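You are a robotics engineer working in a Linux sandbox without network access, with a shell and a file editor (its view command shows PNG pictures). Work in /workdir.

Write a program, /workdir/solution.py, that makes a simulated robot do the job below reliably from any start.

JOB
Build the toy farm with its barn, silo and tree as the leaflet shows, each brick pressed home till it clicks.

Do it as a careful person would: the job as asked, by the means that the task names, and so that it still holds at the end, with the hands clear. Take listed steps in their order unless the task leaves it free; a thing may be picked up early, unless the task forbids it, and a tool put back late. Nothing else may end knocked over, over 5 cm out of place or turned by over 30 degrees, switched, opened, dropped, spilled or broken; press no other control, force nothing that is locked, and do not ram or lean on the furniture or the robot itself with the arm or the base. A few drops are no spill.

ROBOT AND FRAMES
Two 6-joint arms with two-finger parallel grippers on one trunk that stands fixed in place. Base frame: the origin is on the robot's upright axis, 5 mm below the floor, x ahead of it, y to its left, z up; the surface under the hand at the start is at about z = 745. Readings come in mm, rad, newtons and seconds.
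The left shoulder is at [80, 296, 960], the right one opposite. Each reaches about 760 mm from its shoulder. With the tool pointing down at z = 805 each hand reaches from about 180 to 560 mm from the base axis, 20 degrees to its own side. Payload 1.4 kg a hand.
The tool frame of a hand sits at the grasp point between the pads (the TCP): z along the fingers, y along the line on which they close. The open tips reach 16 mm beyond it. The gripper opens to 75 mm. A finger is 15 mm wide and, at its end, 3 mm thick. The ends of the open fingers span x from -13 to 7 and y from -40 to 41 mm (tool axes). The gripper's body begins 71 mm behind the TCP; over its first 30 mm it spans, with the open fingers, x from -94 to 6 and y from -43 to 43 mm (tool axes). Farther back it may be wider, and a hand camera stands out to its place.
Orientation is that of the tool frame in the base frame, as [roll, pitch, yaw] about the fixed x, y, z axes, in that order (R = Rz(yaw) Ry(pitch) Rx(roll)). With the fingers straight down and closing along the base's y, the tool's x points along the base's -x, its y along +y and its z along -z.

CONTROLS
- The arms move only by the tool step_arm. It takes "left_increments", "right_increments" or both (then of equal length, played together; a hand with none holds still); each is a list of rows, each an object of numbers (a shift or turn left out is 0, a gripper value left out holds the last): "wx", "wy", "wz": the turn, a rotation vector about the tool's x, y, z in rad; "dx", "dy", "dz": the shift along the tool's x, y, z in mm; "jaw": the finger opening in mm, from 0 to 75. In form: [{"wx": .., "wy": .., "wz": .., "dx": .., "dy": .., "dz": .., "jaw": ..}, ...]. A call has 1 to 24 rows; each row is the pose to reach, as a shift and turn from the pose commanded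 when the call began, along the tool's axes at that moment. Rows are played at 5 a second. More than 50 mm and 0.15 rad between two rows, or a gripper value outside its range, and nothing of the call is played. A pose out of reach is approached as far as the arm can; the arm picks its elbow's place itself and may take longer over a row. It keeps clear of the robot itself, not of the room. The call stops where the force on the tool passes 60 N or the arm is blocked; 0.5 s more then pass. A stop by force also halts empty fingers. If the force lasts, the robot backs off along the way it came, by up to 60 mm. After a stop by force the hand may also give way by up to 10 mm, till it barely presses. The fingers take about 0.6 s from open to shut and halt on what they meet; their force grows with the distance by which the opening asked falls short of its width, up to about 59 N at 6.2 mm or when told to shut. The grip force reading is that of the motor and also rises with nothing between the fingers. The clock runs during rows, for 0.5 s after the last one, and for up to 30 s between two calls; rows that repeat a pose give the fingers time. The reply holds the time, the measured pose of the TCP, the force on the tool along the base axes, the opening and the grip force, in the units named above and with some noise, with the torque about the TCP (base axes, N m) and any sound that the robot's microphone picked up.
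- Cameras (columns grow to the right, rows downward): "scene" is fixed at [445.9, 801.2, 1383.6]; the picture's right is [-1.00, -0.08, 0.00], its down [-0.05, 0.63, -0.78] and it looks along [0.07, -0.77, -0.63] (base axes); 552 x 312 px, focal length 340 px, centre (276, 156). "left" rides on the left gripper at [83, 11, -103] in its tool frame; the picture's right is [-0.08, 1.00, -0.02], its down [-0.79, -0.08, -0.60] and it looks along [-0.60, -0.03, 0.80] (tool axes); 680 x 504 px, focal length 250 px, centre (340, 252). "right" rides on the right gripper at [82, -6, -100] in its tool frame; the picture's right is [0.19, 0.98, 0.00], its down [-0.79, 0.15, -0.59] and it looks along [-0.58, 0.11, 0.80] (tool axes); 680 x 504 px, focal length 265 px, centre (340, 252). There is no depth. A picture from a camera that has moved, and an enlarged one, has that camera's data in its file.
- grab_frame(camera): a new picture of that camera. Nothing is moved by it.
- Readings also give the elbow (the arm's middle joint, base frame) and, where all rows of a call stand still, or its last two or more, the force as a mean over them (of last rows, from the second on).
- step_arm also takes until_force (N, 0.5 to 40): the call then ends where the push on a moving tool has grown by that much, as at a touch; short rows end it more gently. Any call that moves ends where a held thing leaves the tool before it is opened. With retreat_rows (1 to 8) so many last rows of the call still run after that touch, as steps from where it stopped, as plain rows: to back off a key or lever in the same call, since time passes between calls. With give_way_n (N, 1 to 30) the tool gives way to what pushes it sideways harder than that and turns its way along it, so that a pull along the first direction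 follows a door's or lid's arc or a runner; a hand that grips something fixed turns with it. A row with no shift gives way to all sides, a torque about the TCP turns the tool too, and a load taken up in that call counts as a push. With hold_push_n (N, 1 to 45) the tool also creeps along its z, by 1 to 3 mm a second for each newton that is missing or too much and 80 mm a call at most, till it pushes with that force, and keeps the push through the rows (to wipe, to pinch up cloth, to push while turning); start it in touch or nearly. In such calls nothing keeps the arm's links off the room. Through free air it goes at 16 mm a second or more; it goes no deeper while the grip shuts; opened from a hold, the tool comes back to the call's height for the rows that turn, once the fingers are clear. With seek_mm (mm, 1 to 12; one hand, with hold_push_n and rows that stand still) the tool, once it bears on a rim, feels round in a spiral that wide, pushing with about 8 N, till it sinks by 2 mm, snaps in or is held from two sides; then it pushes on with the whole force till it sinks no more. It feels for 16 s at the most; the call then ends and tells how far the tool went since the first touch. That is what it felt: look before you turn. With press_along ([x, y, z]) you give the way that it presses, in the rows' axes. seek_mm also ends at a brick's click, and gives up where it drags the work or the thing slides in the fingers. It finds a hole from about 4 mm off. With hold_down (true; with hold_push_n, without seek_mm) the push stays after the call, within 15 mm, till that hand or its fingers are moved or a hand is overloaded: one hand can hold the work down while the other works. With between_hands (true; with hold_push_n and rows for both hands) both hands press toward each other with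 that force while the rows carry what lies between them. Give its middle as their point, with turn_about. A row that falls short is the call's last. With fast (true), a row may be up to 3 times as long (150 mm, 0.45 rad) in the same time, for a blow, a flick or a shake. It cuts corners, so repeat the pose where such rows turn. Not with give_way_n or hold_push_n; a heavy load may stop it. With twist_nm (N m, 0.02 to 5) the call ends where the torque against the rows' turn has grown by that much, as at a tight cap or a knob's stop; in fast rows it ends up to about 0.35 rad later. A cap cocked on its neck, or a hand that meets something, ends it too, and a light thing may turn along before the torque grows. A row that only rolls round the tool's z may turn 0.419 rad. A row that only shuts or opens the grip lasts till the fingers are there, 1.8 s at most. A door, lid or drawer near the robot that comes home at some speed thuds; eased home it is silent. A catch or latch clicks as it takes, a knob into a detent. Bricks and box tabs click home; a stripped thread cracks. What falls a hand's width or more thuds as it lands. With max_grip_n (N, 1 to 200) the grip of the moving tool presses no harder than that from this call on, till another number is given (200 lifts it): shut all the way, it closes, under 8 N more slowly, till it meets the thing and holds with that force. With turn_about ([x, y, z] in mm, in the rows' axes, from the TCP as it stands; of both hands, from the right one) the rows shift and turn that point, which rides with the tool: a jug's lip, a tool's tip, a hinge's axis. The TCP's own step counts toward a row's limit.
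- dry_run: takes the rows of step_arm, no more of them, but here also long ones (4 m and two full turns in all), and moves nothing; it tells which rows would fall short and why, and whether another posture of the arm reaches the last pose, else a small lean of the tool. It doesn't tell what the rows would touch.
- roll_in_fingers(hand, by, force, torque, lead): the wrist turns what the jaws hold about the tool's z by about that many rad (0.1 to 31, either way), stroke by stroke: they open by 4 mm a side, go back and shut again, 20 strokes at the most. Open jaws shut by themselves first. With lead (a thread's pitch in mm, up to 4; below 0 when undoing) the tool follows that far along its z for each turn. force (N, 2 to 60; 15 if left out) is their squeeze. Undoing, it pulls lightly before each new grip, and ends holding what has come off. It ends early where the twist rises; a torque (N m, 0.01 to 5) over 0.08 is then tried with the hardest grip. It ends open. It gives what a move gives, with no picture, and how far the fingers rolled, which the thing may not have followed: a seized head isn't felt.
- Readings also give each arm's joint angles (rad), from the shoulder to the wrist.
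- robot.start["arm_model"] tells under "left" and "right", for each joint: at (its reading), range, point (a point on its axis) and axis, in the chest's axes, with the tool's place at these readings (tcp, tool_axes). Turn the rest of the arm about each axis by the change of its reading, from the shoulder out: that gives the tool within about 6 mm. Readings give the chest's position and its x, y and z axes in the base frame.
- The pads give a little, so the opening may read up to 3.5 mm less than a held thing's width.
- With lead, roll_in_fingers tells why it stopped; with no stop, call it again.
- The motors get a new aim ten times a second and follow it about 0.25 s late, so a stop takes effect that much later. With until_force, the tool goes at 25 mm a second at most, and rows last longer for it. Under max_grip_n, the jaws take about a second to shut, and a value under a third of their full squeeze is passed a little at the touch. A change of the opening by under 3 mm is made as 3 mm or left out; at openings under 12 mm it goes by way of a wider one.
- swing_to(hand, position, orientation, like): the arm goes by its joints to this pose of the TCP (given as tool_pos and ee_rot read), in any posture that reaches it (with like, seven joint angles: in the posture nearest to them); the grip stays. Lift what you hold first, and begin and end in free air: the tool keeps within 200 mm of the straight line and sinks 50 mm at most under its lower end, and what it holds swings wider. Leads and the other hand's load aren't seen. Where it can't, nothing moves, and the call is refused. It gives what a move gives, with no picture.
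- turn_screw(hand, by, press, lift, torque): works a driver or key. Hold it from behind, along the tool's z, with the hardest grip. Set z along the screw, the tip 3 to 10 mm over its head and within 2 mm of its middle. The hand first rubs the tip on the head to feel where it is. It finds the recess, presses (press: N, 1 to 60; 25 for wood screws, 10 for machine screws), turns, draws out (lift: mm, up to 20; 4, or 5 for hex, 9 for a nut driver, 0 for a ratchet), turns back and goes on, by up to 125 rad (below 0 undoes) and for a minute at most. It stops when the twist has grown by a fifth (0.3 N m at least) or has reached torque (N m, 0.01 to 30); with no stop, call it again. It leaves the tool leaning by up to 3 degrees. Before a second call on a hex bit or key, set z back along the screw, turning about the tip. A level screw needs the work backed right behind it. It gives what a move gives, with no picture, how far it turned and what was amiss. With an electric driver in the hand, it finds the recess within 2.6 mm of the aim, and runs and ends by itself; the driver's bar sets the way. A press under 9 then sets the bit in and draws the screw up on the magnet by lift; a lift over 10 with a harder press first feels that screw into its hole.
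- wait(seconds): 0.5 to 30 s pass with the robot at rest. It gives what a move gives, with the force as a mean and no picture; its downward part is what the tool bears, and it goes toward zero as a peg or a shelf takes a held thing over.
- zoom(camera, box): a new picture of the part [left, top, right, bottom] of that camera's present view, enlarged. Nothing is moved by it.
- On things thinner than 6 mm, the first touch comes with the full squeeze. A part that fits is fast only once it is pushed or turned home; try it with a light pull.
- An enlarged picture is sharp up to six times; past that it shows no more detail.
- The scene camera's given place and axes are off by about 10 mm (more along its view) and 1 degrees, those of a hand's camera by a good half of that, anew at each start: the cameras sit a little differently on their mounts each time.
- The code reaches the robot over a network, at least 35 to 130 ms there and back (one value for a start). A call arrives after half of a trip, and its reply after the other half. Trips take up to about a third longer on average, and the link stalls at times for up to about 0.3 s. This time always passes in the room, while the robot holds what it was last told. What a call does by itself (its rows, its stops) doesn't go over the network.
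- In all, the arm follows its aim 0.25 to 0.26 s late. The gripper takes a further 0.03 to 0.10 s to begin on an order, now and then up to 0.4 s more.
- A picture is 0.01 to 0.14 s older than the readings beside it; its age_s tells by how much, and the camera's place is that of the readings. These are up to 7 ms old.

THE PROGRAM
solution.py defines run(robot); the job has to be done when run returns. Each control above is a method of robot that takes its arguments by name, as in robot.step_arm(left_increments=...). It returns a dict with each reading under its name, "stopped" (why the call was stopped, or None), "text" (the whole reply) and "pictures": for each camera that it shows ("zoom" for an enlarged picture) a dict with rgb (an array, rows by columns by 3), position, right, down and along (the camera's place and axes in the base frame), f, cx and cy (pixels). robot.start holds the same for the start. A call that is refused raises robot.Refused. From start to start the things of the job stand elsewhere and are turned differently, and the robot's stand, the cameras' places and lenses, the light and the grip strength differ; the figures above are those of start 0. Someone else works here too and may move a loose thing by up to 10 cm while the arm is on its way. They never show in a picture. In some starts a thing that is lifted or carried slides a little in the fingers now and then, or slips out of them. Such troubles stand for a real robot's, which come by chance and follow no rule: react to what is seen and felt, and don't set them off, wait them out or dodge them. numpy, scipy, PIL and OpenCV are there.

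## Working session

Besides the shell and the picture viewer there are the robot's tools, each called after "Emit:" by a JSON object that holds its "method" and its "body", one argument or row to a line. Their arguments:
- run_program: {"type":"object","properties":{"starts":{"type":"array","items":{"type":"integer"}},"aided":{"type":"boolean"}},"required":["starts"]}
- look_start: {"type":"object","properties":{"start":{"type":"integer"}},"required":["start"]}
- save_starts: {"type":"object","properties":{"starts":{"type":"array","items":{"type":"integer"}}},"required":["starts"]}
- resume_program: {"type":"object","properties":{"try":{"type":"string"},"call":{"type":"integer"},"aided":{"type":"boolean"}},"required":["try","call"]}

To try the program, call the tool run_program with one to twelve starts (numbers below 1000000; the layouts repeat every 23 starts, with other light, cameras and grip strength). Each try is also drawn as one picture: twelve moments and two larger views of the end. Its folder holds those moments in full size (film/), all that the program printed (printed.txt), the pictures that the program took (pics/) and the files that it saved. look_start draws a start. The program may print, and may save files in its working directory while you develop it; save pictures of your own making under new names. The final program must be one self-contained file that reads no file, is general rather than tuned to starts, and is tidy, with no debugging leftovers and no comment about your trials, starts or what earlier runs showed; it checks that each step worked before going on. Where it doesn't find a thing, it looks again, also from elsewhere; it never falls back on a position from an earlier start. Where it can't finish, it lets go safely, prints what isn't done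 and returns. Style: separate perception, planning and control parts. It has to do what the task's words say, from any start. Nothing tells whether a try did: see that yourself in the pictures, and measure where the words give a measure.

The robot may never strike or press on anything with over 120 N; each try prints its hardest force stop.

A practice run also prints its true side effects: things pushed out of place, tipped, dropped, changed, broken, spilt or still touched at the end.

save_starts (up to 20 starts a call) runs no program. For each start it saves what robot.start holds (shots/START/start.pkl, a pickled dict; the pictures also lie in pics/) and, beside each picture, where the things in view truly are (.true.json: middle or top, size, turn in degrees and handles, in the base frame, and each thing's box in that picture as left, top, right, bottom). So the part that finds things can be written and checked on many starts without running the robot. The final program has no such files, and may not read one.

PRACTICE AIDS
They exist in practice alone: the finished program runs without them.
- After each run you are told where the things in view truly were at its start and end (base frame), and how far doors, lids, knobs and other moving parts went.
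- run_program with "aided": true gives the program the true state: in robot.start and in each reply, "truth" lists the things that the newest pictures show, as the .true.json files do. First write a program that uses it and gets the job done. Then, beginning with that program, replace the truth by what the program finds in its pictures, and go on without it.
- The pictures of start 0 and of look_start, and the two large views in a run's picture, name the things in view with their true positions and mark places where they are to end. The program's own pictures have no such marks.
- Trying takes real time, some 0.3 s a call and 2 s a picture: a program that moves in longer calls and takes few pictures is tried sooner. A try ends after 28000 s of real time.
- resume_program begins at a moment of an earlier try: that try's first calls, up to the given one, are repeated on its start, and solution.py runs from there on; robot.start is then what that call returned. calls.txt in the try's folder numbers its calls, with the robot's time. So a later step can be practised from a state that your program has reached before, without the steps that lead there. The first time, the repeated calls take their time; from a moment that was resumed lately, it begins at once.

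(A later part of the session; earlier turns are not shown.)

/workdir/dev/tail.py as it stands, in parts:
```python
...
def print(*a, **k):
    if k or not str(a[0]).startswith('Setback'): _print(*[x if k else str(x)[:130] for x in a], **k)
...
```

Emit:
{"method": "run_program", "body": {
  "starts": [233,234,235,236,237,238,239,240,241,242,243,244]
}}

```text
start 233: the program ran to its end; ended at 1014 s after 821 calls; force stops 0; side effects: none; picture: runs/049_start233/film.png
truly, at the start (base frame, mm): beige base plate middle [585.0, -13.0, 747.0], turned -3.0 degrees; red two-by-three brick middle [355.0, -239.0, 753.0], turned -96.0 degrees; red two-by-three brick middle [545.0, -305.0, 753.0], turned -59.0 degrees; yellow two-by-two brick middle [531.0, 123.0, 753.0], turned -137.0 degrees; red two-by-three brick middle [588.0, -193.0, 753.0], turned -45.0 degrees; red two-by-three brick middle [555.0, 470.0, 753.0], turned 172.0 degrees; white three-by-six building plate middle [304.0, 420.0, 747.0], turned 97.0 degrees; red two-by-three brick middle [342.0, 193.0, 753.0], turned -27.0 degrees; grey two-by-three sloped brick middle [426.0, 168.0, 753.0], turned -44.0 degrees; grey two-by-three sloped brick middle [426.0, -120.0, 753.0], turned -5.0 degrees; grey two-by-three sloped brick middle [350.0, 114.0, 753.0], turned 11.0 degrees; grey two-by-three sloped brick middle [391.0, 420.0, 753.0], turned -97.0 degrees; white two-by-three building tile middle [411.0, 281.0, 745.0], turned -3.0 degrees; blue round brick middle [359.0, 40.0, 753.0], turned -86.0 degrees; white round brick middle [686.0, 311.0, 753.0], turned -135.0 degrees; blue round brick middle [435.0, 107.0, 753.0], turned -69.0 degrees
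truly, at the end (base frame, mm): beige base plate middle [410.0, 7.0, 747.0], turned -3.0 degrees; red two-by-three brick middle [348.0, 35.0, 779.0], turned -93.0 degrees; red two-by-three brick middle [412.0, 31.0, 760.0], turned -93.0 degrees; yellow two-by-two brick middle [380.0, 41.0, 760.0], turned -93.0 degrees; red two-by-three brick middle [380.0, 33.0, 805.0], turned -93.0 degrees; red two-by-three brick middle [412.0, 31.0, 779.0], turned 87.0 degrees; white three-by-six building plate middle [380.0, 33.0, 792.0], turned -3.0 degrees; red two-by-three brick middle [348.0, 35.0, 760.0], turned -93.0 degrees; grey two-by-three sloped brick middle [412.0, 31.0, 805.0], turned -3.0 degrees; grey two-by-three sloped brick middle [364.0, 34.0, 824.0], turned 177.0 degrees; grey two-by-three sloped brick middle [396.0, 32.0, 824.0], turned -3.0 degrees; grey two-by-three sloped brick middle [348.0, 35.0, 805.0], turned 177.0 degrees; white two-by-three building tile middle [380.0, 33.0, 835.0], turned -93.0 degrees; blue round brick middle [476.0, 35.0, 798.0], turned -93.0 degrees; white round brick middle [476.0, 35.0, 817.0], turned 177.0 degrees; blue round brick middle [476.0, 35.0, 760.0], turned -93.0 degrees
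The farm is built.

start 234: the program ran to its end; ended at 1054 s after 824 calls; force stops 0; side effects: none; picture: runs/049_start234/film.png
truly, at the start (base frame, mm): beige base plate middle [462.0, 62.0, 742.0], turned -109.0 degrees; red two-by-three brick middle [295.0, 104.0, 749.0], turned -31.0 degrees; red two-by-three brick middle [546.0, -286.0, 749.0], turned 50.0 degrees; yellow two-by-two brick middle [307.0, -139.0, 749.0], turned 84.0 degrees; red two-by-three brick middle [402.0, -397.0, 749.0], turned 46.0 degrees; red two-by-three brick middle [612.0, -141.0, 749.0], turned -105.0 degrees; white three-by-six building plate middle [473.0, 211.0, 742.0], turned -60.0 degrees; red two-by-three brick middle [316.0, 306.0, 749.0], turned -152.0 degrees; grey two-by-three sloped brick middle [467.0, 505.0, 749.0], turned -126.0 degrees; grey two-by-three sloped brick middle [360.0, -120.0, 749.0], turned 166.0 degrees; grey two-by-three sloped brick middle [562.0, 183.0, 749.0], turned -73.0 degrees; grey two-by-three sloped brick middle [363.0, 394.0, 749.0], turned -69.0 degrees; white two-by-three building tile middle [462.0, 332.0, 740.0], turned 53.0 degrees; blue round brick middle [323.0, 190.0, 749.0], turned -139.0 degrees; white round brick middle [301.0, 17.0, 749.0], turned 59.0 degrees; blue round brick middle [525.0, -161.0, 749.0], turned -8.0 degrees
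truly, at the end (base frame, mm): beige base plate middle [459.0, 63.0, 742.0], turned -110.0 degrees; red two-by-three brick middle [503.0, 116.0, 755.0], turned -20.0 degrees; red two-by-three brick middle [482.0, 55.0, 774.0], turned 160.0 degrees; yellow two-by-two brick middle [500.0, 83.0, 755.0], turned -20.0 degrees; red two-by-three brick middle [503.0, 116.0, 774.0], turned 160.0 degrees; red two-by-three brick middle [493.0, 85.0, 800.0], turned -20.0 degrees; white three-by-six building plate middle [493.0, 85.0, 787.0], turned -109.0 degrees; red two-by-three brick middle [482.0, 55.0, 755.0], turned 160.0 degrees; grey two-by-three sloped brick middle [504.0, 116.0, 800.0], turned 71.0 degrees; grey two-by-three sloped brick middle [498.0, 100.0, 819.0], turned 71.0 degrees; grey two-by-three sloped brick middle [488.0, 70.0, 819.0], turned -110.0 degrees; grey two-by-three sloped brick middle [482.0, 55.0, 800.0], turned -110.0 degrees; white two-by-three building tile middle [493.0, 85.0, 830.0], turned -19.0 degrees; blue round brick middle [468.0, -8.0, 793.0], turned -109.0 degrees; white round brick middle [468.0, -8.0, 774.0], turned 71.0 degrees; blue round brick middle [468.0, -8.0, 755.0], turned 71.0 degrees
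Setback: the red brick is not where it was.
The farm is built.

start 235: the program ran to its end; ended at 1166 s after 888 calls; force stops 0; side effects: none; picture: runs/049_start235/film.png
truly, at the start (base frame, mm): beige base plate middle [475.0, -15.0, 755.0], turned -157.0 degrees; red two-by-three brick middle [582.0, 280.0, 761.0], turned -117.0 degrees; red two-by-three brick middle [619.0, -82.0, 761.0], turned 163.0 degrees; yellow two-by-two brick middle [434.0, -356.0, 761.0], turned -68.0 degrees; red two-by-three brick middle [530.0, -498.0, 761.0], turned 136.0 degrees; red two-by-three brick middle [515.0, 140.0, 761.0], turned -142.0 degrees; white three-by-six building plate middle [723.0, 291.0, 755.0], turned -91.0 degrees; red two-by-three brick middle [425.0, 407.0, 761.0], turned -120.0 degrees; grey two-by-three sloped brick middle [671.0, -491.0, 761.0], turned 178.0 degrees; grey two-by-three sloped brick middle [667.0, -292.0, 761.0], turned 90.0 degrees; grey two-by-three sloped brick middle [432.0, -255.0, 761.0], turned 91.0 degrees; grey two-by-three sloped brick middle [606.0, -371.0, 761.0], turned 17.0 degrees; white two-by-three building tile middle [403.0, 231.0, 753.0], turned 72.0 degrees; blue round brick middle [637.0, -160.0, 761.0], turned -173.0 degrees; white round brick middle [398.0, 141.0, 761.0], turned 179.0 degrees; blue round brick middle [489.0, -189.0, 761.0], turned 73.0 degrees
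truly, at the end (base frame, mm): beige base plate middle [461.0, -99.0, 755.0], turned -157.0 degrees; red two-by-three brick middle [470.0, -121.0, 787.0], turned -67.0 degrees; red two-by-three brick middle [500.0, -108.0, 812.0], turned 114.0 degrees; yellow two-by-two brick middle [503.0, -116.0, 767.0], turned -67.0 degrees; red two-by-three brick middle [529.0, -96.0, 767.0], turned 113.0 degrees; red two-by-three brick middle [529.0, -96.0, 787.0], turned 113.0 degrees; white three-by-six building plate middle [500.0, -108.0, 799.0], turned 23.0 degrees; red two-by-three brick middle [470.0, -121.0, 767.0], turned 113.0 degrees; grey two-by-three sloped brick middle [485.0, -115.0, 832.0], turned -157.0 degrees; grey two-by-three sloped brick middle [514.0, -102.0, 832.0], turned 23.0 degrees; grey two-by-three sloped brick middle [529.0, -96.0, 812.0], turned 23.0 degrees; grey two-by-three sloped brick middle [470.0, -121.0, 812.0], turned -157.0 degrees; white two-by-three building tile middle [500.0, -108.0, 842.0], turned -67.0 degrees; blue round brick middle [415.0, -154.0, 806.0], turned -157.0 degrees; white round brick middle [415.0, -154.0, 825.0], turned 113.0 degrees; blue round brick middle [415.0, -154.0, 767.0], turned 23.0 degrees
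Setback: the green beam is not where it was.
The farm is built.

start 236: the program ran to its end; ended at 1066 s after 830 calls; force stops 0; side effects: none; picture: runs/049_start236/film.png
truly, at the start (base frame, mm): beige base plate middle [427.0, 116.0, 750.0], turned -79.0 degrees; red two-by-three brick middle [477.0, 573.0, 757.0], turned -70.0 degrees; red two-by-three brick middle [320.0, 599.0, 757.0], turned -60.0 degrees; yellow two-by-two brick middle [296.0, 123.0, 757.0], turned -20.0 degrees; red two-by-three brick middle [600.0, 46.0, 757.0], turned 113.0 degrees; red two-by-three brick middle [482.0, -180.0, 757.0], turned 5.0 degrees; white three-by-six building plate middle [440.0, 330.0, 750.0], turned 49.0 degrees; red two-by-three brick middle [476.0, -267.0, 757.0], turned -22.0 degrees; grey two-by-three sloped brick middle [388.0, -196.0, 757.0], turned -105.0 degrees; grey two-by-three sloped brick middle [331.0, 293.0, 757.0], turned 23.0 degrees; grey two-by-three sloped brick middle [560.0, -233.0, 757.0], turned 130.0 degrees; grey two-by-three sloped brick middle [413.0, -99.0, 757.0], turned 67.0 degrees; white two-by-three building tile middle [332.0, 496.0, 748.0], turned -49.0 degrees; blue round brick middle [407.0, 425.0, 757.0], turned -105.0 degrees; white round brick middle [515.0, 395.0, 757.0], turned 13.0 degrees; blue round brick middle [296.0, -27.0, 757.0], turned 76.0 degrees
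truly, at the end (base frame, mm): beige base plate middle [424.0, 118.0, 750.0], turned -79.0 degrees; red two-by-three brick middle [448.0, 122.0, 763.0], turned -169.0 degrees; red two-by-three brick middle [436.0, 185.0, 763.0], turned -169.0 degrees; yellow two-by-two brick middle [450.0, 155.0, 763.0], turned -79.0 degrees; red two-by-three brick middle [442.0, 154.0, 808.0], turned 11.0 degrees; red two-by-three brick middle [448.0, 122.0, 782.0], turned -169.0 degrees; white three-by-six building plate middle [442.0, 154.0, 795.0], turned -79.0 degrees; red two-by-three brick middle [436.0, 185.0, 782.0], turned -169.0 degrees; grey two-by-three sloped brick middle [439.0, 169.0, 827.0], turned 101.0 degrees; grey two-by-three sloped brick middle [448.0, 122.0, 808.0], turned -79.0 degrees; grey two-by-three sloped brick middle [445.0, 138.0, 827.0], turned -79.0 degrees; grey two-by-three sloped brick middle [436.0, 185.0, 808.0], turned 101.0 degrees; white two-by-three building tile middle [442.0, 154.0, 838.0], turned 11.0 degrees; blue round brick middle [468.0, 61.0, 802.0], turned -169.0 degrees; white round brick middle [468.0, 61.0, 821.0], turned 11.0 degrees; blue round brick middle [468.0, 61.0, 763.0], turned 101.0 degrees
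The farm is built.

start 237: the program ran to its end; ended at 1045 s after 876 calls; force stops 0; side effects: none; picture: runs/049_start237/film.png
truly, at the start (base frame, mm): beige base plate middle [488.0, 81.0, 751.0], turned -80.0 degrees; red two-by-three brick middle [380.0, 197.0, 758.0], turned 143.0 degrees; red two-by-three brick middle [374.0, -275.0, 758.0], turned 109.0 degrees; yellow two-by-two brick middle [335.0, 141.0, 758.0], turned -111.0 degrees; red two-by-three brick middle [329.0, 261.0, 758.0], turned -34.0 degrees; red two-by-three brick middle [387.0, 340.0, 758.0], turned 113.0 degrees; white three-by-six building plate middle [451.0, 462.0, 751.0], turned 162.0 degrees; red two-by-three brick middle [614.0, 96.0, 758.0], turned -94.0 degrees; grey two-by-three sloped brick middle [513.0, -191.0, 758.0], turned -24.0 degrees; grey two-by-three sloped brick middle [365.0, 22.0, 758.0], turned 64.0 degrees; grey two-by-three sloped brick middle [421.0, 245.0, 758.0], turned 88.0 degrees; grey two-by-three sloped brick middle [605.0, -212.0, 758.0], turned -95.0 degrees; white two-by-three building tile middle [349.0, 535.0, 749.0], turned -56.0 degrees; blue round brick middle [525.0, 259.0, 758.0], turned -10.0 degrees; white round brick middle [577.0, 185.0, 758.0], turned 139.0 degrees; blue round brick middle [467.0, 581.0, 758.0], turned 165.0 degrees
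truly, at the end (base frame, mm): beige base plate middle [451.0, 130.0, 751.0], turned -80.0 degrees; red two-by-three brick middle [475.0, 134.0, 764.0], turned 10.0 degrees; red two-by-three brick middle [475.0, 134.0, 783.0], turned -170.0 degrees; yellow two-by-two brick middle [477.0, 167.0, 764.0], turned -170.0 degrees; red two-by-three brick middle [463.0, 197.0, 764.0], turned 10.0 degrees; red two-by-three brick middle [463.0, 197.0, 783.0], turned -170.0 degrees; white three-by-six building plate middle [469.0, 166.0, 796.0], turned 100.0 degrees; red two-by-three brick middle [469.0, 166.0, 809.0], turned -170.0 degrees; grey two-by-three sloped brick middle [466.0, 182.0, 828.0], turned 100.0 degrees; grey two-by-three sloped brick middle [463.0, 197.0, 809.0], turned 100.0 degrees; grey two-by-three sloped brick middle [475.0, 134.0, 809.0], turned -80.0 degrees; grey two-by-three sloped brick middle [472.0, 150.0, 828.0], turned -80.0 degrees; white two-by-three building tile middle [469.0, 166.0, 839.0], turned -170.0 degrees; blue round brick middle [494.0, 73.0, 764.0], turned -80.0 degrees; white round brick middle [494.0, 73.0, 783.0], turned 100.0 degrees; blue round brick middle [494.0, 73.0, 802.0], turned 100.0 degrees
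The farm is built.

start 238: the program ran to its end; ended at 1178 s after 1018 calls; force stops 0; side effects: none; picture: runs/049_start238/film.png
truly, at the start (base frame, mm): beige base plate middle [422.0, 71.0, 744.0], turned -61.0 degrees; red two-by-three brick middle [323.0, -275.0, 751.0], turned -18.0 degrees; red two-by-three brick middle [481.0, -107.0, 751.0], turned 29.0 degrees; yellow two-by-two brick middle [403.0, -139.0, 751.0], turned -69.0 degrees; red two-by-three brick middle [577.0, 24.0, 751.0], turned -36.0 degrees; red two-by-three brick middle [407.0, -383.0, 751.0], turned -149.0 degrees; white three-by-six building plate middle [262.0, 391.0, 744.0], turned -128.0 degrees; red two-by-three brick middle [673.0, -193.0, 751.0], turned 83.0 degrees; grey two-by-three sloped brick middle [301.0, 156.0, 751.0], turned -90.0 degrees; grey two-by-three sloped brick middle [412.0, 381.0, 751.0], turned 151.0 degrees; grey two-by-three sloped brick middle [365.0, -71.0, 751.0], turned 27.0 degrees; grey two-by-three sloped brick middle [588.0, 108.0, 751.0], turned -121.0 degrees; white two-by-three building tile middle [407.0, 498.0, 742.0], turned -161.0 degrees; blue round brick middle [469.0, 220.0, 751.0], turned -67.0 degrees; white round brick middle [579.0, -340.0, 751.0], turned -63.0 degrees; blue round brick middle [308.0, -60.0, 751.0], turned 94.0 degrees
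truly, at the end (base frame, mm): beige base plate middle [420.0, 73.0, 744.0], turned -60.0 degrees; red two-by-three brick middle [441.0, 85.0, 757.0], turned 29.0 degrees; red two-by-three brick middle [409.0, 141.0, 757.0], turned 30.0 degrees; yellow two-by-two brick middle [432.0, 117.0, 757.0], turned -60.0 degrees; red two-by-three brick middle [441.0, 85.0, 776.0], turned -150.0 degrees; red two-by-three brick middle [409.0, 141.0, 776.0], turned -150.0 degrees; white three-by-six building plate middle [425.0, 113.0, 789.0], turned 120.0 degrees; red two-by-three brick middle [425.0, 113.0, 802.0], turned -151.0 degrees; grey two-by-three sloped brick middle [441.0, 85.0, 802.0], turned -60.0 degrees; grey two-by-three sloped brick middle [409.0, 141.0, 802.0], turned 120.0 degrees; grey two-by-three sloped brick middle [417.0, 127.0, 821.0], turned 120.0 degrees; grey two-by-three sloped brick middle [433.0, 99.0, 821.0], turned -60.0 degrees; white two-by-three building tile middle [425.0, 113.0, 832.0], turned -150.0 degrees; blue round brick middle [479.0, 33.0, 757.0], turned -150.0 degrees; white round brick middle [479.0, 33.0, 776.0], turned -60.0 degrees; blue round brick middle [479.0, 33.0, 796.0], turned 120.0 degrees
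Setback: the red brick is not where it was.
The farm is built.

start 239: the program ran to its end; ended at 1749 s after 1270 calls; force stops 0; side effects: none; picture: runs/049_start239/film.png
truly, at the start (base frame, mm): beige base plate middle [520.0, 88.0, 751.0], turned -160.0 degrees; red two-by-three brick middle [424.0, -47.0, 758.0], turned 142.0 degrees; red two-by-three brick middle [568.0, 452.0, 758.0], turned 48.0 degrees; yellow two-by-two brick middle [445.0, 379.0, 758.0], turned 141.0 degrees; red two-by-three brick middle [370.0, 472.0, 758.0], turned 41.0 degrees; red two-by-three brick middle [343.0, 97.0, 758.0], turned 150.0 degrees; white three-by-six building plate middle [276.0, 574.0, 751.0], turned -154.0 degrees; red two-by-three brick middle [443.0, 268.0, 758.0], turned -122.0 degrees; grey two-by-three sloped brick middle [513.0, -167.0, 758.0], turned 124.0 degrees; grey two-by-three sloped brick middle [551.0, -38.0, 758.0], turned -68.0 degrees; grey two-by-three sloped brick middle [630.0, 141.0, 758.0], turned 41.0 degrees; grey two-by-three sloped brick middle [650.0, -294.0, 758.0], turned -137.0 degrees; white two-by-three building tile middle [496.0, 303.0, 749.0], turned -37.0 degrees; blue round brick middle [390.0, 161.0, 758.0], turned -87.0 degrees; white round brick middle [412.0, -174.0, 758.0], turned -64.0 degrees; blue round brick middle [546.0, 232.0, 758.0], turned -116.0 degrees
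truly, at the end (base frame, mm): beige base plate middle [459.0, 134.0, 751.0], turned -160.0 degrees; red two-by-three brick middle [527.0, 134.0, 783.0], turned 110.0 degrees; red two-by-three brick middle [497.0, 123.0, 809.0], turned 110.0 degrees; yellow two-by-two brick middle [500.0, 115.0, 764.0], turned 110.0 degrees; red two-by-three brick middle [467.0, 111.0, 783.0], turned -70.0 degrees; red two-by-three brick middle [467.0, 111.0, 764.0], turned -70.0 degrees; white three-by-six building plate middle [497.0, 123.0, 796.0], turned -160.0 degrees; red two-by-three brick middle [527.0, 134.0, 764.0], turned 110.0 degrees; grey two-by-three sloped brick middle [527.0, 134.0, 809.0], turned 20.0 degrees; grey two-by-three sloped brick middle [512.0, 128.0, 828.0], turned 20.0 degrees; grey two-by-three sloped brick middle [482.0, 117.0, 828.0], turned -160.0 degrees; grey two-by-three sloped brick middle [467.0, 111.0, 809.0], turned -160.0 degrees; white two-by-three building tile middle [497.0, 123.0, 839.0], turned -70.0 degrees; blue round brick middle [410.0, 82.0, 764.0], turned -160.0 degrees; white round brick middle [410.0, 82.0, 822.0], turned -70.0 degrees; blue round brick middle [410.0, 82.0, 803.0], turned -160.0 degrees
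Setback: the blue round is not where it was.
Setback: the white round is not where it was.
Setback: the left arm did not get there: out of reach.
Setback: the white round is not where it was.
The farm is built.

start 240: the program ran to its end; ended at 1275 s after 1078 calls; force stops 0; side effects: none; picture: runs/049_start240/film.png
truly, at the start (base frame, mm): beige base plate middle [470.0, 88.0, 748.0], turned -173.0 degrees; red two-by-three brick middle [502.0, -147.0, 755.0], turned 68.0 degrees; red two-by-three brick middle [462.0, -230.0, 755.0], turned 179.0 degrees; yellow two-by-two brick middle [421.0, 333.0, 755.0], turned 22.0 degrees; red two-by-three brick middle [534.0, -270.0, 755.0], turned -62.0 degrees; red two-by-three brick middle [624.0, 222.0, 755.0], turned -73.0 degrees; white three-by-six building plate middle [325.0, 245.0, 748.0], turned 93.0 degrees; red two-by-three brick middle [513.0, 290.0, 755.0], turned -10.0 degrees; grey two-by-three sloped brick middle [429.0, 454.0, 755.0], turned -111.0 degrees; grey two-by-three sloped brick middle [624.0, 366.0, 755.0], turned 174.0 degrees; grey two-by-three sloped brick middle [677.0, -63.0, 755.0], turned -14.0 degrees; grey two-by-three sloped brick middle [325.0, 348.0, 755.0], turned -31.0 degrees; white two-by-three building tile middle [569.0, 504.0, 746.0], turned 15.0 degrees; blue round brick middle [324.0, -9.0, 755.0], turned -41.0 degrees; white round brick middle [627.0, 116.0, 755.0], turned 2.0 degrees; blue round brick middle [499.0, -35.0, 755.0], turned 132.0 degrees
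truly, at the end (base frame, mm): beige base plate middle [434.0, 111.0, 748.0], turned -173.0 degrees; red two-by-three brick middle [437.0, 87.0, 761.0], turned 97.0 degrees; red two-by-three brick middle [469.0, 91.0, 806.0], turned -83.0 degrees; yellow two-by-two brick middle [470.0, 83.0, 761.0], turned 7.0 degrees; red two-by-three brick middle [437.0, 87.0, 781.0], turned -83.0 degrees; red two-by-three brick middle [501.0, 95.0, 780.0], turned -83.0 degrees; white three-by-six building plate middle [469.0, 91.0, 793.0], turned -173.0 degrees; red two-by-three brick middle [501.0, 95.0, 761.0], turned -83.0 degrees; grey two-by-three sloped brick middle [437.0, 87.0, 806.0], turned -173.0 degrees; grey two-by-three sloped brick middle [485.0, 93.0, 825.0], turned 7.0 degrees; grey two-by-three sloped brick middle [453.0, 89.0, 825.0], turned -173.0 degrees; grey two-by-three sloped brick middle [501.0, 95.0, 806.0], turned 7.0 degrees; white two-by-three building tile middle [469.0, 91.0, 836.0], turned -83.0 degrees; blue round brick middle [375.0, 71.0, 761.0], turned 7.0 degrees; white round brick middle [375.0, 71.0, 819.0], turned 7.0 degrees; blue round brick middle [375.0, 71.0, 800.0], turned -173.0 degrees
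The farm is built.

start 241: the program ran to its end; ended at 1070 s after 834 calls; force stops 0; side effects: none; picture: runs/049_start241/film.png
truly, at the start (base frame, mm): beige base plate middle [444.0, 62.0, 740.0], turned 20.0 degrees; red two-by-three brick middle [314.0, 297.0, 746.0], turned -92.0 degrees; yellow two-by-two brick middle [300.0, 381.0, 746.0], turned -106.0 degrees; red two-by-three brick middle [584.0, -4.0, 746.0], turned -159.0 degrees; red two-by-three brick middle [451.0, -307.0, 746.0], turned -105.0 degrees; white three-by-six building plate middle [347.0, 544.0, 740.0], turned -32.0 degrees; red two-by-three brick middle [251.0, 205.0, 746.0], turned 115.0 degrees; grey two-by-three sloped brick middle [437.0, -227.0, 746.0], turned 45.0 degrees; grey two-by-three sloped brick middle [618.0, -82.0, 746.0], turned 63.0 degrees; grey two-by-three sloped brick middle [521.0, -107.0, 746.0], turned 146.0 degrees; grey two-by-three sloped brick middle [638.0, -157.0, 746.0], turned 163.0 degrees; white two-by-three building tile middle [446.0, 502.0, 738.0], turned -81.0 degrees; blue round brick middle [351.0, 246.0, 746.0], turned -29.0 degrees; white round brick middle [303.0, 103.0, 746.0], turned 172.0 degrees; blue round brick middle [261.0, 319.0, 746.0], turned 144.0 degrees; white round brick middle [331.0, -19.0, 746.0], turned -6.0 degrees
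truly, at the end (base frame, mm): beige base plate middle [441.0, 63.0, 740.0], turned 20.0 degrees; red two-by-three brick middle [450.0, 40.0, 772.0], turned 110.0 degrees; red two-by-three brick middle [510.0, 63.0, 753.0], turned -70.0 degrees; yellow two-by-two brick middle [482.0, 44.0, 753.0], turned -160.0 degrees; red two-by-three brick middle [480.0, 51.0, 797.0], turned -70.0 degrees; red two-by-three brick middle [450.0, 40.0, 753.0], turned -70.0 degrees; white three-by-six building plate middle [480.0, 51.0, 785.0], turned 20.0 degrees; red two-by-three brick middle [510.0, 63.0, 772.0], turned 110.0 degrees; grey two-by-three sloped brick middle [510.0, 63.0, 797.0], turned 21.0 degrees; grey two-by-three sloped brick middle [465.0, 46.0, 817.0], turned -160.0 degrees; grey two-by-three sloped brick middle [450.0, 40.0, 798.0], turned -160.0 degrees; grey two-by-three sloped brick middle [495.0, 57.0, 817.0], turned 21.0 degrees; white two-by-three building tile middle [480.0, 51.0, 827.0], turned 110.0 degrees; blue round brick middle [392.0, 10.0, 753.0], turned -70.0 degrees; white round brick middle [392.0, 11.0, 810.0], turned -160.0 degrees; blue round brick middle [392.0, 11.0, 791.0], turned 20.0 degrees
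Setback: the red brick is not where it was.
The farm is built.

start 242: the program ran to its end; ended at 965 s after 802 calls; force stops 0; side effects: none; picture: runs/049_start242/film.png
truly, at the start (base frame, mm): beige base plate middle [391.0, -2.0, 741.0], turned 18.0 degrees; red two-by-three brick middle [531.0, -186.0, 747.0], turned 60.0 degrees; red two-by-three brick middle [559.0, 120.0, 747.0], turned -118.0 degrees; yellow two-by-two brick middle [581.0, -13.0, 747.0], turned -26.0 degrees; red two-by-three brick middle [364.0, 143.0, 747.0], turned -77.0 degrees; red two-by-three brick middle [256.0, 425.0, 747.0], turned -63.0 degrees; white three-by-six building plate middle [413.0, 374.0, 741.0], turned -86.0 degrees; red two-by-three brick middle [604.0, 476.0, 747.0], turned -25.0 degrees; grey two-by-three sloped brick middle [437.0, -332.0, 747.0], turned 96.0 degrees; grey two-by-three sloped brick middle [303.0, 528.0, 747.0], turned 107.0 degrees; grey two-by-three sloped brick middle [581.0, -133.0, 747.0], turned 61.0 degrees; grey two-by-three sloped brick middle [430.0, -241.0, 747.0], turned 45.0 degrees; white two-by-three building tile middle [557.0, 279.0, 739.0], turned 35.0 degrees; blue round brick middle [419.0, 497.0, 747.0], turned 176.0 degrees; white round brick middle [575.0, 180.0, 747.0], turned -38.0 degrees; blue round brick middle [505.0, 31.0, 747.0], turned 23.0 degrees
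truly, at the end (base frame, mm): beige base plate middle [394.0, 3.0, 741.0], turned 19.0 degrees; red two-by-three brick middle [462.0, 1.0, 754.0], turned 109.0 degrees; red two-by-three brick middle [462.0, 1.0, 773.0], turned -71.0 degrees; yellow two-by-two brick middle [434.0, -17.0, 754.0], turned -72.0 degrees; red two-by-three brick middle [401.0, -20.0, 754.0], turned -71.0 degrees; red two-by-three brick middle [401.0, -20.0, 773.0], turned -71.0 degrees; white three-by-six building plate middle [432.0, -9.0, 786.0], turned -161.0 degrees; red two-by-three brick middle [432.0, -9.0, 799.0], turned 109.0 degrees; grey two-by-three sloped brick middle [401.0, -20.0, 799.0], turned -161.0 degrees; grey two-by-three sloped brick middle [417.0, -15.0, 818.0], turned -161.0 degrees; grey two-by-three sloped brick middle [447.0, -4.0, 818.0], turned 19.0 degrees; grey two-by-three sloped brick middle [462.0, 1.0, 798.0], turned 19.0 degrees; white two-by-three building tile middle [432.0, -9.0, 828.0], turned -71.0 degrees; blue round brick middle [343.0, -48.0, 754.0], turned 109.0 degrees; white round brick middle [343.0, -48.0, 811.0], turned -71.0 degrees; blue round brick middle [343.0, -48.0, 792.0], turned -71.0 degrees
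The farm is built.

start 243: the program ran to its end; ended at 893 s after 701 calls; force stops 0; side effects: none; picture: runs/049_start243/film.png
truly, at the start (base frame, mm): beige base plate middle [517.0, 16.0, 748.0], turned -5.0 degrees; red two-by-three brick middle [545.0, 295.0, 755.0], turned -11.0 degrees; red two-by-three brick middle [542.0, 432.0, 755.0], turned 2.0 degrees; yellow two-by-two brick middle [315.0, 520.0, 755.0], turned 23.0 degrees; red two-by-three brick middle [381.0, 64.0, 755.0], turned -166.0 degrees; red two-by-three brick middle [592.0, -143.0, 755.0], turned -12.0 degrees; white three-by-six building plate middle [403.0, 190.0, 748.0], turned -92.0 degrees; red two-by-three brick middle [470.0, -105.0, 755.0], turned 106.0 degrees; grey two-by-three sloped brick middle [424.0, 322.0, 755.0], turned 136.0 degrees; grey two-by-three sloped brick middle [510.0, 224.0, 755.0], turned -84.0 degrees; grey two-by-three sloped brick middle [442.0, -255.0, 755.0], turned -173.0 degrees; grey two-by-three sloped brick middle [281.0, 370.0, 755.0], turned 16.0 degrees; white two-by-three building tile middle [658.0, 436.0, 746.0], turned 118.0 degrees; blue round brick middle [312.0, 23.0, 755.0], turned -168.0 degrees; white round brick middle [572.0, -210.0, 755.0], turned -117.0 degrees; blue round brick middle [466.0, 367.0, 755.0], turned 14.0 degrees
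truly, at the end (base frame, mm): beige base plate middle [420.0, 29.0, 748.0], turned -5.0 degrees; red two-by-three brick middle [422.0, 53.0, 761.0], turned -95.0 degrees; red two-by-three brick middle [422.0, 53.0, 780.0], turned -95.0 degrees; yellow two-by-two brick middle [391.0, 64.0, 761.0], turned -5.0 degrees; red two-by-three brick middle [358.0, 59.0, 761.0], turned -95.0 degrees; red two-by-three brick middle [390.0, 56.0, 806.0], turned -95.0 degrees; white three-by-six building plate middle [390.0, 56.0, 793.0], turned -5.0 degrees; red two-by-three brick middle [358.0, 59.0, 780.0], turned 85.0 degrees; grey two-by-three sloped brick middle [374.0, 57.0, 825.0], turned 175.0 degrees; grey two-by-three sloped brick middle [422.0, 53.0, 806.0], turned -5.0 degrees; grey two-by-three sloped brick middle [358.0, 59.0, 806.0], turned 175.0 degrees; grey two-by-three sloped brick middle [406.0, 55.0, 825.0], turned -5.0 degrees; white two-by-three building tile middle [390.0, 56.0, 836.0], turned 85.0 degrees; blue round brick middle [486.0, 56.0, 800.0], turned 175.0 degrees; white round brick middle [487.0, 56.0, 780.0], turned -95.0 degrees; blue round brick middle [487.0, 56.0, 761.0], turned -5.0 degrees
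Setback: the red brick is not where it was.
The farm is built.

start 244: the program ran to its end; ended at 1142 s after 944 calls; force stops 0; side effects: none; picture: runs/049_start244/film.png
truly, at the start (base frame, mm): beige base plate middle [405.0, -33.0, 744.0], turned -159.0 degrees; red two-by-three brick middle [330.0, -448.0, 750.0], turned 153.0 degrees; red two-by-three brick middle [563.0, 26.0, 750.0], turned -34.0 degrees; yellow two-by-two brick middle [551.0, -497.0, 750.0], turned 141.0 degrees; red two-by-three brick middle [567.0, -37.0, 750.0], turned -43.0 degrees; red two-by-three brick middle [493.0, 269.0, 750.0], turned 106.0 degrees; white three-by-six building plate middle [376.0, 151.0, 744.0], turned -74.0 degrees; red two-by-three brick middle [511.0, -295.0, 750.0], turned 2.0 degrees; grey two-by-three sloped brick middle [442.0, -518.0, 750.0], turned 134.0 degrees; grey two-by-three sloped brick middle [701.0, 338.0, 750.0], turned 115.0 degrees; grey two-by-three sloped brick middle [471.0, -191.0, 750.0], turned -64.0 degrees; grey two-by-three sloped brick middle [568.0, 228.0, 750.0], turned 47.0 degrees; white two-by-three building tile middle [687.0, 213.0, 742.0], turned 136.0 degrees; blue round brick middle [509.0, -382.0, 750.0], turned 155.0 degrees; white round brick middle [615.0, 63.0, 750.0], turned -91.0 degrees; blue round brick middle [550.0, 120.0, 750.0], turned -154.0 degrees
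truly, at the end (base frame, mm): beige base plate middle [398.0, -27.0, 744.0], turned -159.0 degrees; red two-by-three brick middle [436.0, -38.0, 802.0], turned -69.0 degrees; red two-by-three brick middle [406.0, -50.0, 776.0], turned -69.0 degrees; red two-by-three brick middle [406.0, -50.0, 757.0], turned 111.0 degrees; white three-by-six building plate middle [436.0, -38.0, 789.0], turned 21.0 degrees; grey two-by-three sloped brick middle [406.0, -50.0, 802.0], turned -159.0 degrees; grey two-by-three sloped brick middle [421.0, -44.0, 821.0], turned -159.0 degrees; grey two-by-three sloped brick middle [466.0, -27.0, 802.0], turned 21.0 degrees; grey two-by-three sloped brick middle [451.0, -33.0, 821.0], turned 21.0 degrees; white two-by-three building tile middle [436.0, -38.0, 832.0], turned 111.0 degrees; blue round brick middle [349.0, -80.0, 795.0], turned -160.0 degrees; white round brick middle [349.0, -80.0, 814.0], turned -159.0 degrees; blue round brick middle [349.0, -80.0, 757.0], turned -159.0 degrees; white round brick middle [349.0, -80.0, 776.0], turned -69.0 degrees; grey round brick middle [349.0, -80.0, 834.0], turned 21.0 degrees; brown round brick middle [336.0, 1.0, 757.0], turned 21.0 degrees
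The farm is built.
```

```bash
cd /workdir && ls runs/049_start239 runs/049_start239/film && ls start0/pics && python -c "
from PIL import Image
import glob
for f in sorted(glob.glob('runs/049_start239/film/*'))[-4:]+['runs/049_start239/film.png']:
    try: print(f, Image.open(f).size)
    except Exception as e: print(f,e)
"; ls view | head -50; ls runs/049_start239/pics | tail -6
```

```text
runs/049_start239:
calls.txt
film
film.png
pics
printed.txt
solution.py

runs/049_start239/film:
00_0s.png
01_55s.png
02_96s.png
03_155s.png
04_281s.png
05_393s.png
06_617s.png
07_808s.png
08_995s.png
09_1229s.png
10_1436s.png
11_1749s.png
000_left.json
000_left.png
000_right.json
000_right.png
000_scene.json
000_scene.png
runs/049_start239/film/08_995s.png (640, 400)
runs/049_start239/film/09_1229s.png (640, 400)
runs/049_start239/film/10_1436s.png (640, 400)
runs/049_start239/film/11_1749s.png (640, 400)
runs/049_start239/film.png (1280, 1000)
a.png
lay.png
mos.png
rect.png
scene_0.png
scene_12.png
scene_18.png
scene_6.png
983_zoom.json
983_zoom.png
987_zoom.json
987_zoom.png
998_zoom.json
998_zoom.png
```

View /workdir/runs/049_start239/film.png

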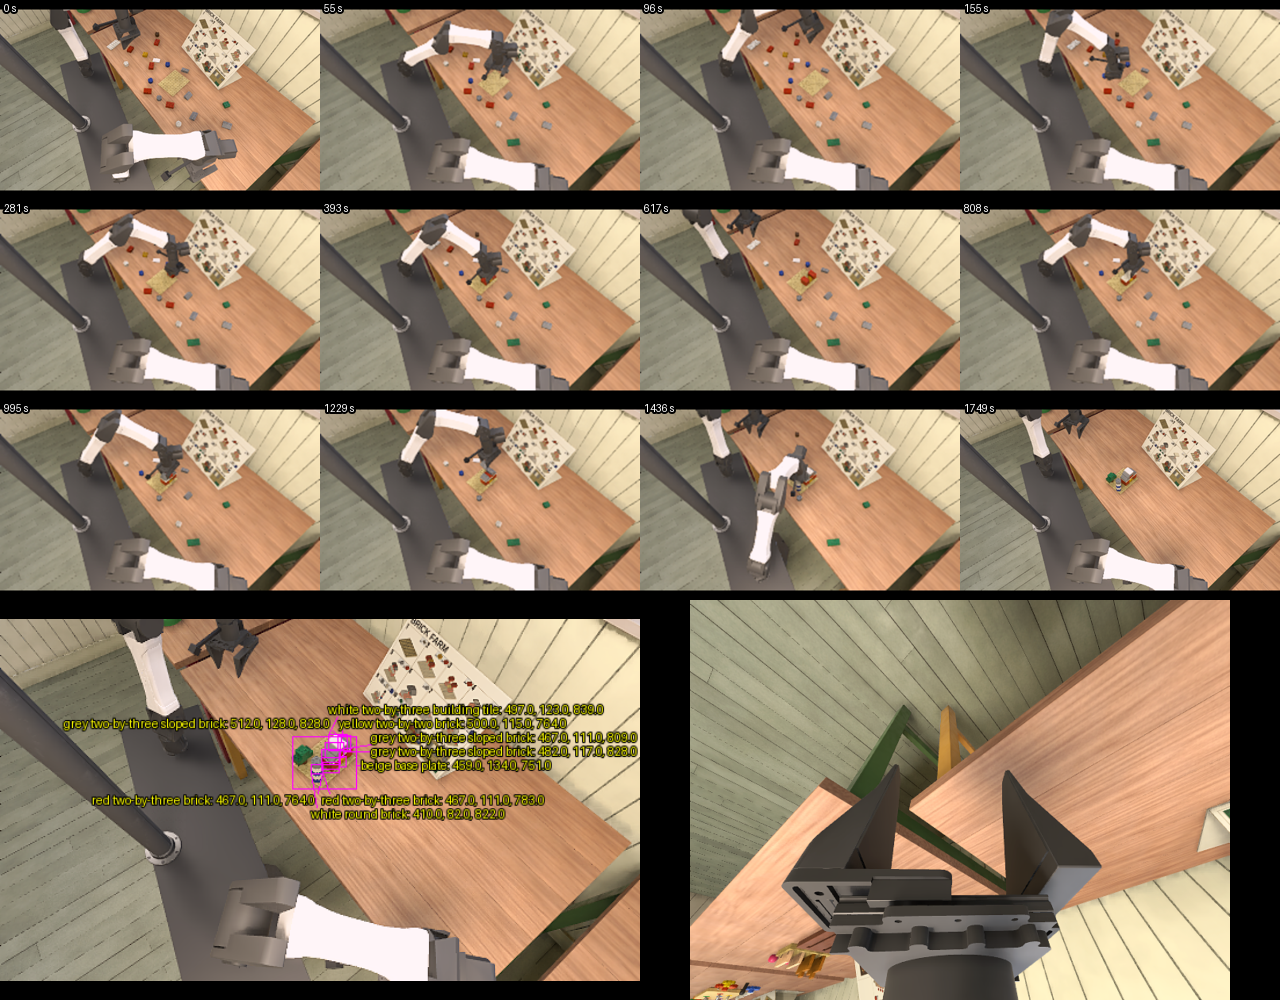

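```bash
cd /workdir && python - <<'E'
from PIL import Image, ImageDraw
import glob,os
M=Image.new('RGB',(4*480,3*356))
for k,d in enumerate(sorted(glob.glob('runs/049_start*'))):
    fs=sorted(glob.glob(d+'/pics/*_zoom.png'),key=lambda f:int(os.path.basename(f).split('_')[0]))
    im=Image.open(fs[-1]).convert('RGB').resize((480,356),Image.LANCZOS)
    ImageDraw.Draw(im).text((5,5),d[-8:]+' '+os.path.basename(fs[-1]),fill=(255,255,0))
    M.paste(im,(k%4*480,k//4*356)); print(d,len(fs),fs[-1])
M.save('view/ends_049.png')
E
head -20 runs/049_start239/calls.txt | cut -c1-220; for d in runs/049_start*; do echo $d $(grep -ci "thud" $d/calls.txt) $(grep -ci "click" $d/calls.txt) $(grep -ci "pop" $d/calls.txt) $(grep -ci "stopped" $d/calls.txt); done; cmp solution.py runs/049_start239/solution.py && echo same
```

```text
runs/049_start233 210 runs/049_start233/pics/874_zoom.png
runs/049_start234 230 runs/049_start234/pics/878_zoom.png
runs/049_start235 231 runs/049_start235/pics/941_zoom.png
runs/049_start236 225 runs/049_start236/pics/886_zoom.png
runs/049_start237 223 runs/049_start237/pics/929_zoom.png
runs/049_start238 326 runs/049_start238/pics/1075_zoom.png
runs/049_start239 414 runs/049_start239/pics/1332_zoom.png
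runs/049_start240 253 runs/049_start240/pics/1137_zoom.png
runs/049_start241 220 runs/049_start241/pics/890_zoom.png
runs/049_start242 213 runs/049_start242/pics/855_zoom.png
runs/049_start243 214 runs/049_start243/pics/753_zoom.png
runs/049_start244 261 runs/049_start244/pics/1000_zoom.png
1 0.8 s swing_to
2 1.6 s swing_to
3 3.8 s step_arm
4 6.6 s step_arm
5 7.3 s step_arm
6 7.4 s zoom
7 11.9 s step_arm
8 14.9 s step_arm
9 15.7 s step_arm
10 15.8 s zoom
11 19.6 s step_arm
12 19.7 s zoom
13 23.3 s step_arm
14 23.4 s zoom
15 26.6 s step_arm
16 26.7 s zoom
17 29.8 s step_arm
18 29.8 s zoom
19 33.1 s step_arm
20 33.2 s zoom
runs/049_start233 0 0 0 0
runs/049_start234 0 0 0 0
runs/049_start235 0 0 0 0
runs/049_start236 0 0 0 0
runs/049_start237 0 0 0 0
runs/049_start238 0 0 0 0
runs/049_start239 0 0 0 0
runs/049_start240 0 0 0 0
runs/049_start241 0 0 0 0
runs/049_start242 0 0 0 0
runs/049_start243 0 0 0 0
runs/049_start244 0 0 0 0
same
```

View /workdir/view/ends_049.png

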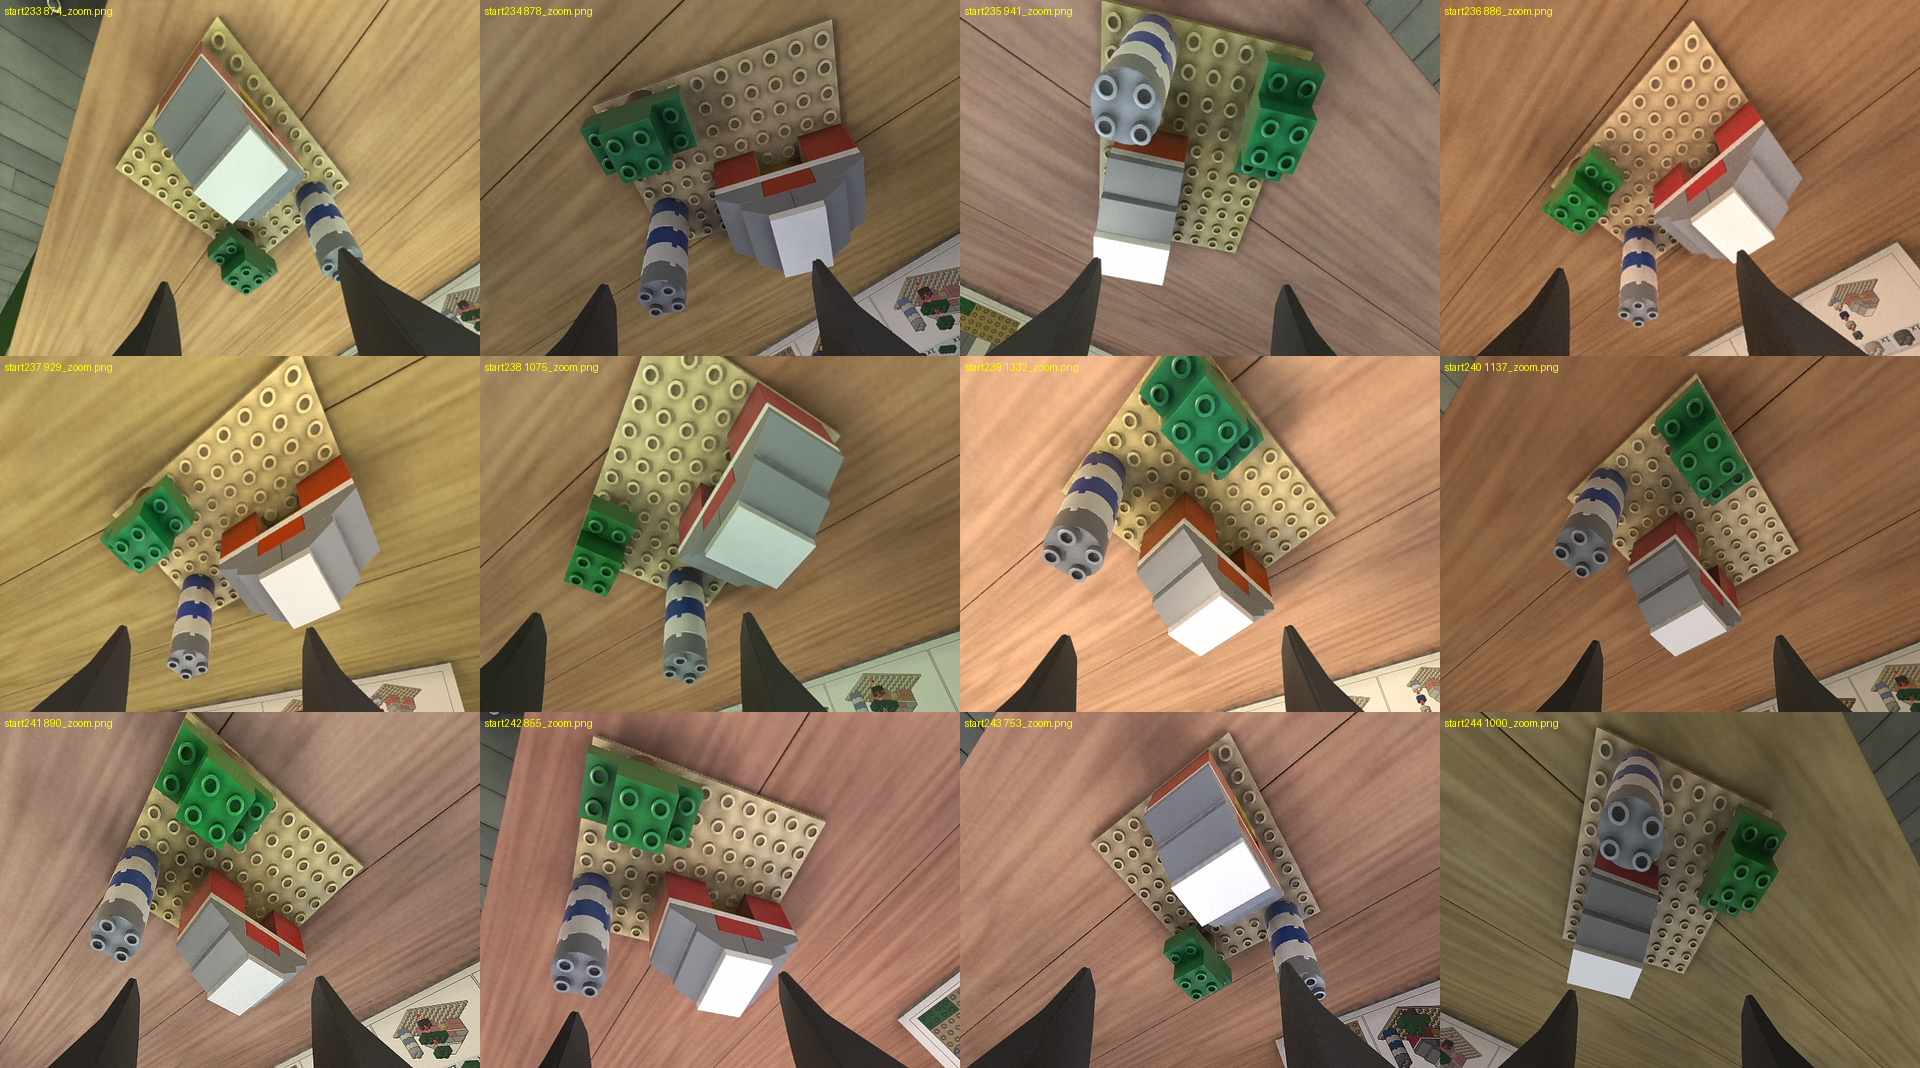

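```bash
cd /workdir && python - <<'E'
# true middles (z) reported at the end: plate, ridge tile, upper blue round
z={233:(747,835,798),234:(742,830,793),235:(755,842,806),236:(750,838,802),237:(751,839,802),238:(744,832,796),239:(751,839,803),240:(748,836,800),241:(740,827,791),242:(741,828,792),243:(748,836,800),244:(744,832,795)}
plate_mid=(6.4+4.2)/2
print('expected tile',14*6.4+3.2-plate_mid,'blue',7*6.4+(19.2+4.2)/2-plate_mid)
for s,(p,t,b) in z.items(): print(s,t-p,b-p)
from PIL import Image, ImageDraw
import glob,os
d='runs/049_start239'
T={int(l.split()[0]):float(l.split()[1]) for l in open(d+'/calls.txt')}
calls=[int(l.split()[0]) for l in open(d+'/calls.txt') if 'zoom' in l]
fs=sorted(glob.glob(d+'/pics/*_zoom.png'),key=lambda f:int(os.path.basename(f).split('_')[0]))
print(len(calls),len(fs))
# long gaps between calls = searches
ks=sorted(T); print([(k,T[k],round(T[k]-T[k-1])) for k in ks[1:] if T[k]-T[k-1]>9])
sel=list(range(0,len(fs),4))[:104]
M=Image.new('RGB',(13*150,8*111))
for k,i in enumerate(sel):
    im=Image.open(fs[i]).convert('RGB').resize((150,111),Image.LANCZOS)
    ImageDraw.Draw(im).text((2,2),f'{i} {T[calls[i]]:.0f}s',fill=(0,0,255))
    M.paste(im,(k%13*150,k//13*111))
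M.save('view/s239.png')
E
```

```text
expected tile 87.50000000000001 blue 51.2
233 88 51
234 88 51
235 87 51
236 88 52
237 88 51
238 88 52
239 88 52
240 88 52
241 87 51
242 87 51
243 88 52
244 88 51
414 414
[(110, 155.5, 9), (119, 190.8, 12), (463, 738.6, 11), (1095, 1522.6, 9)]
```

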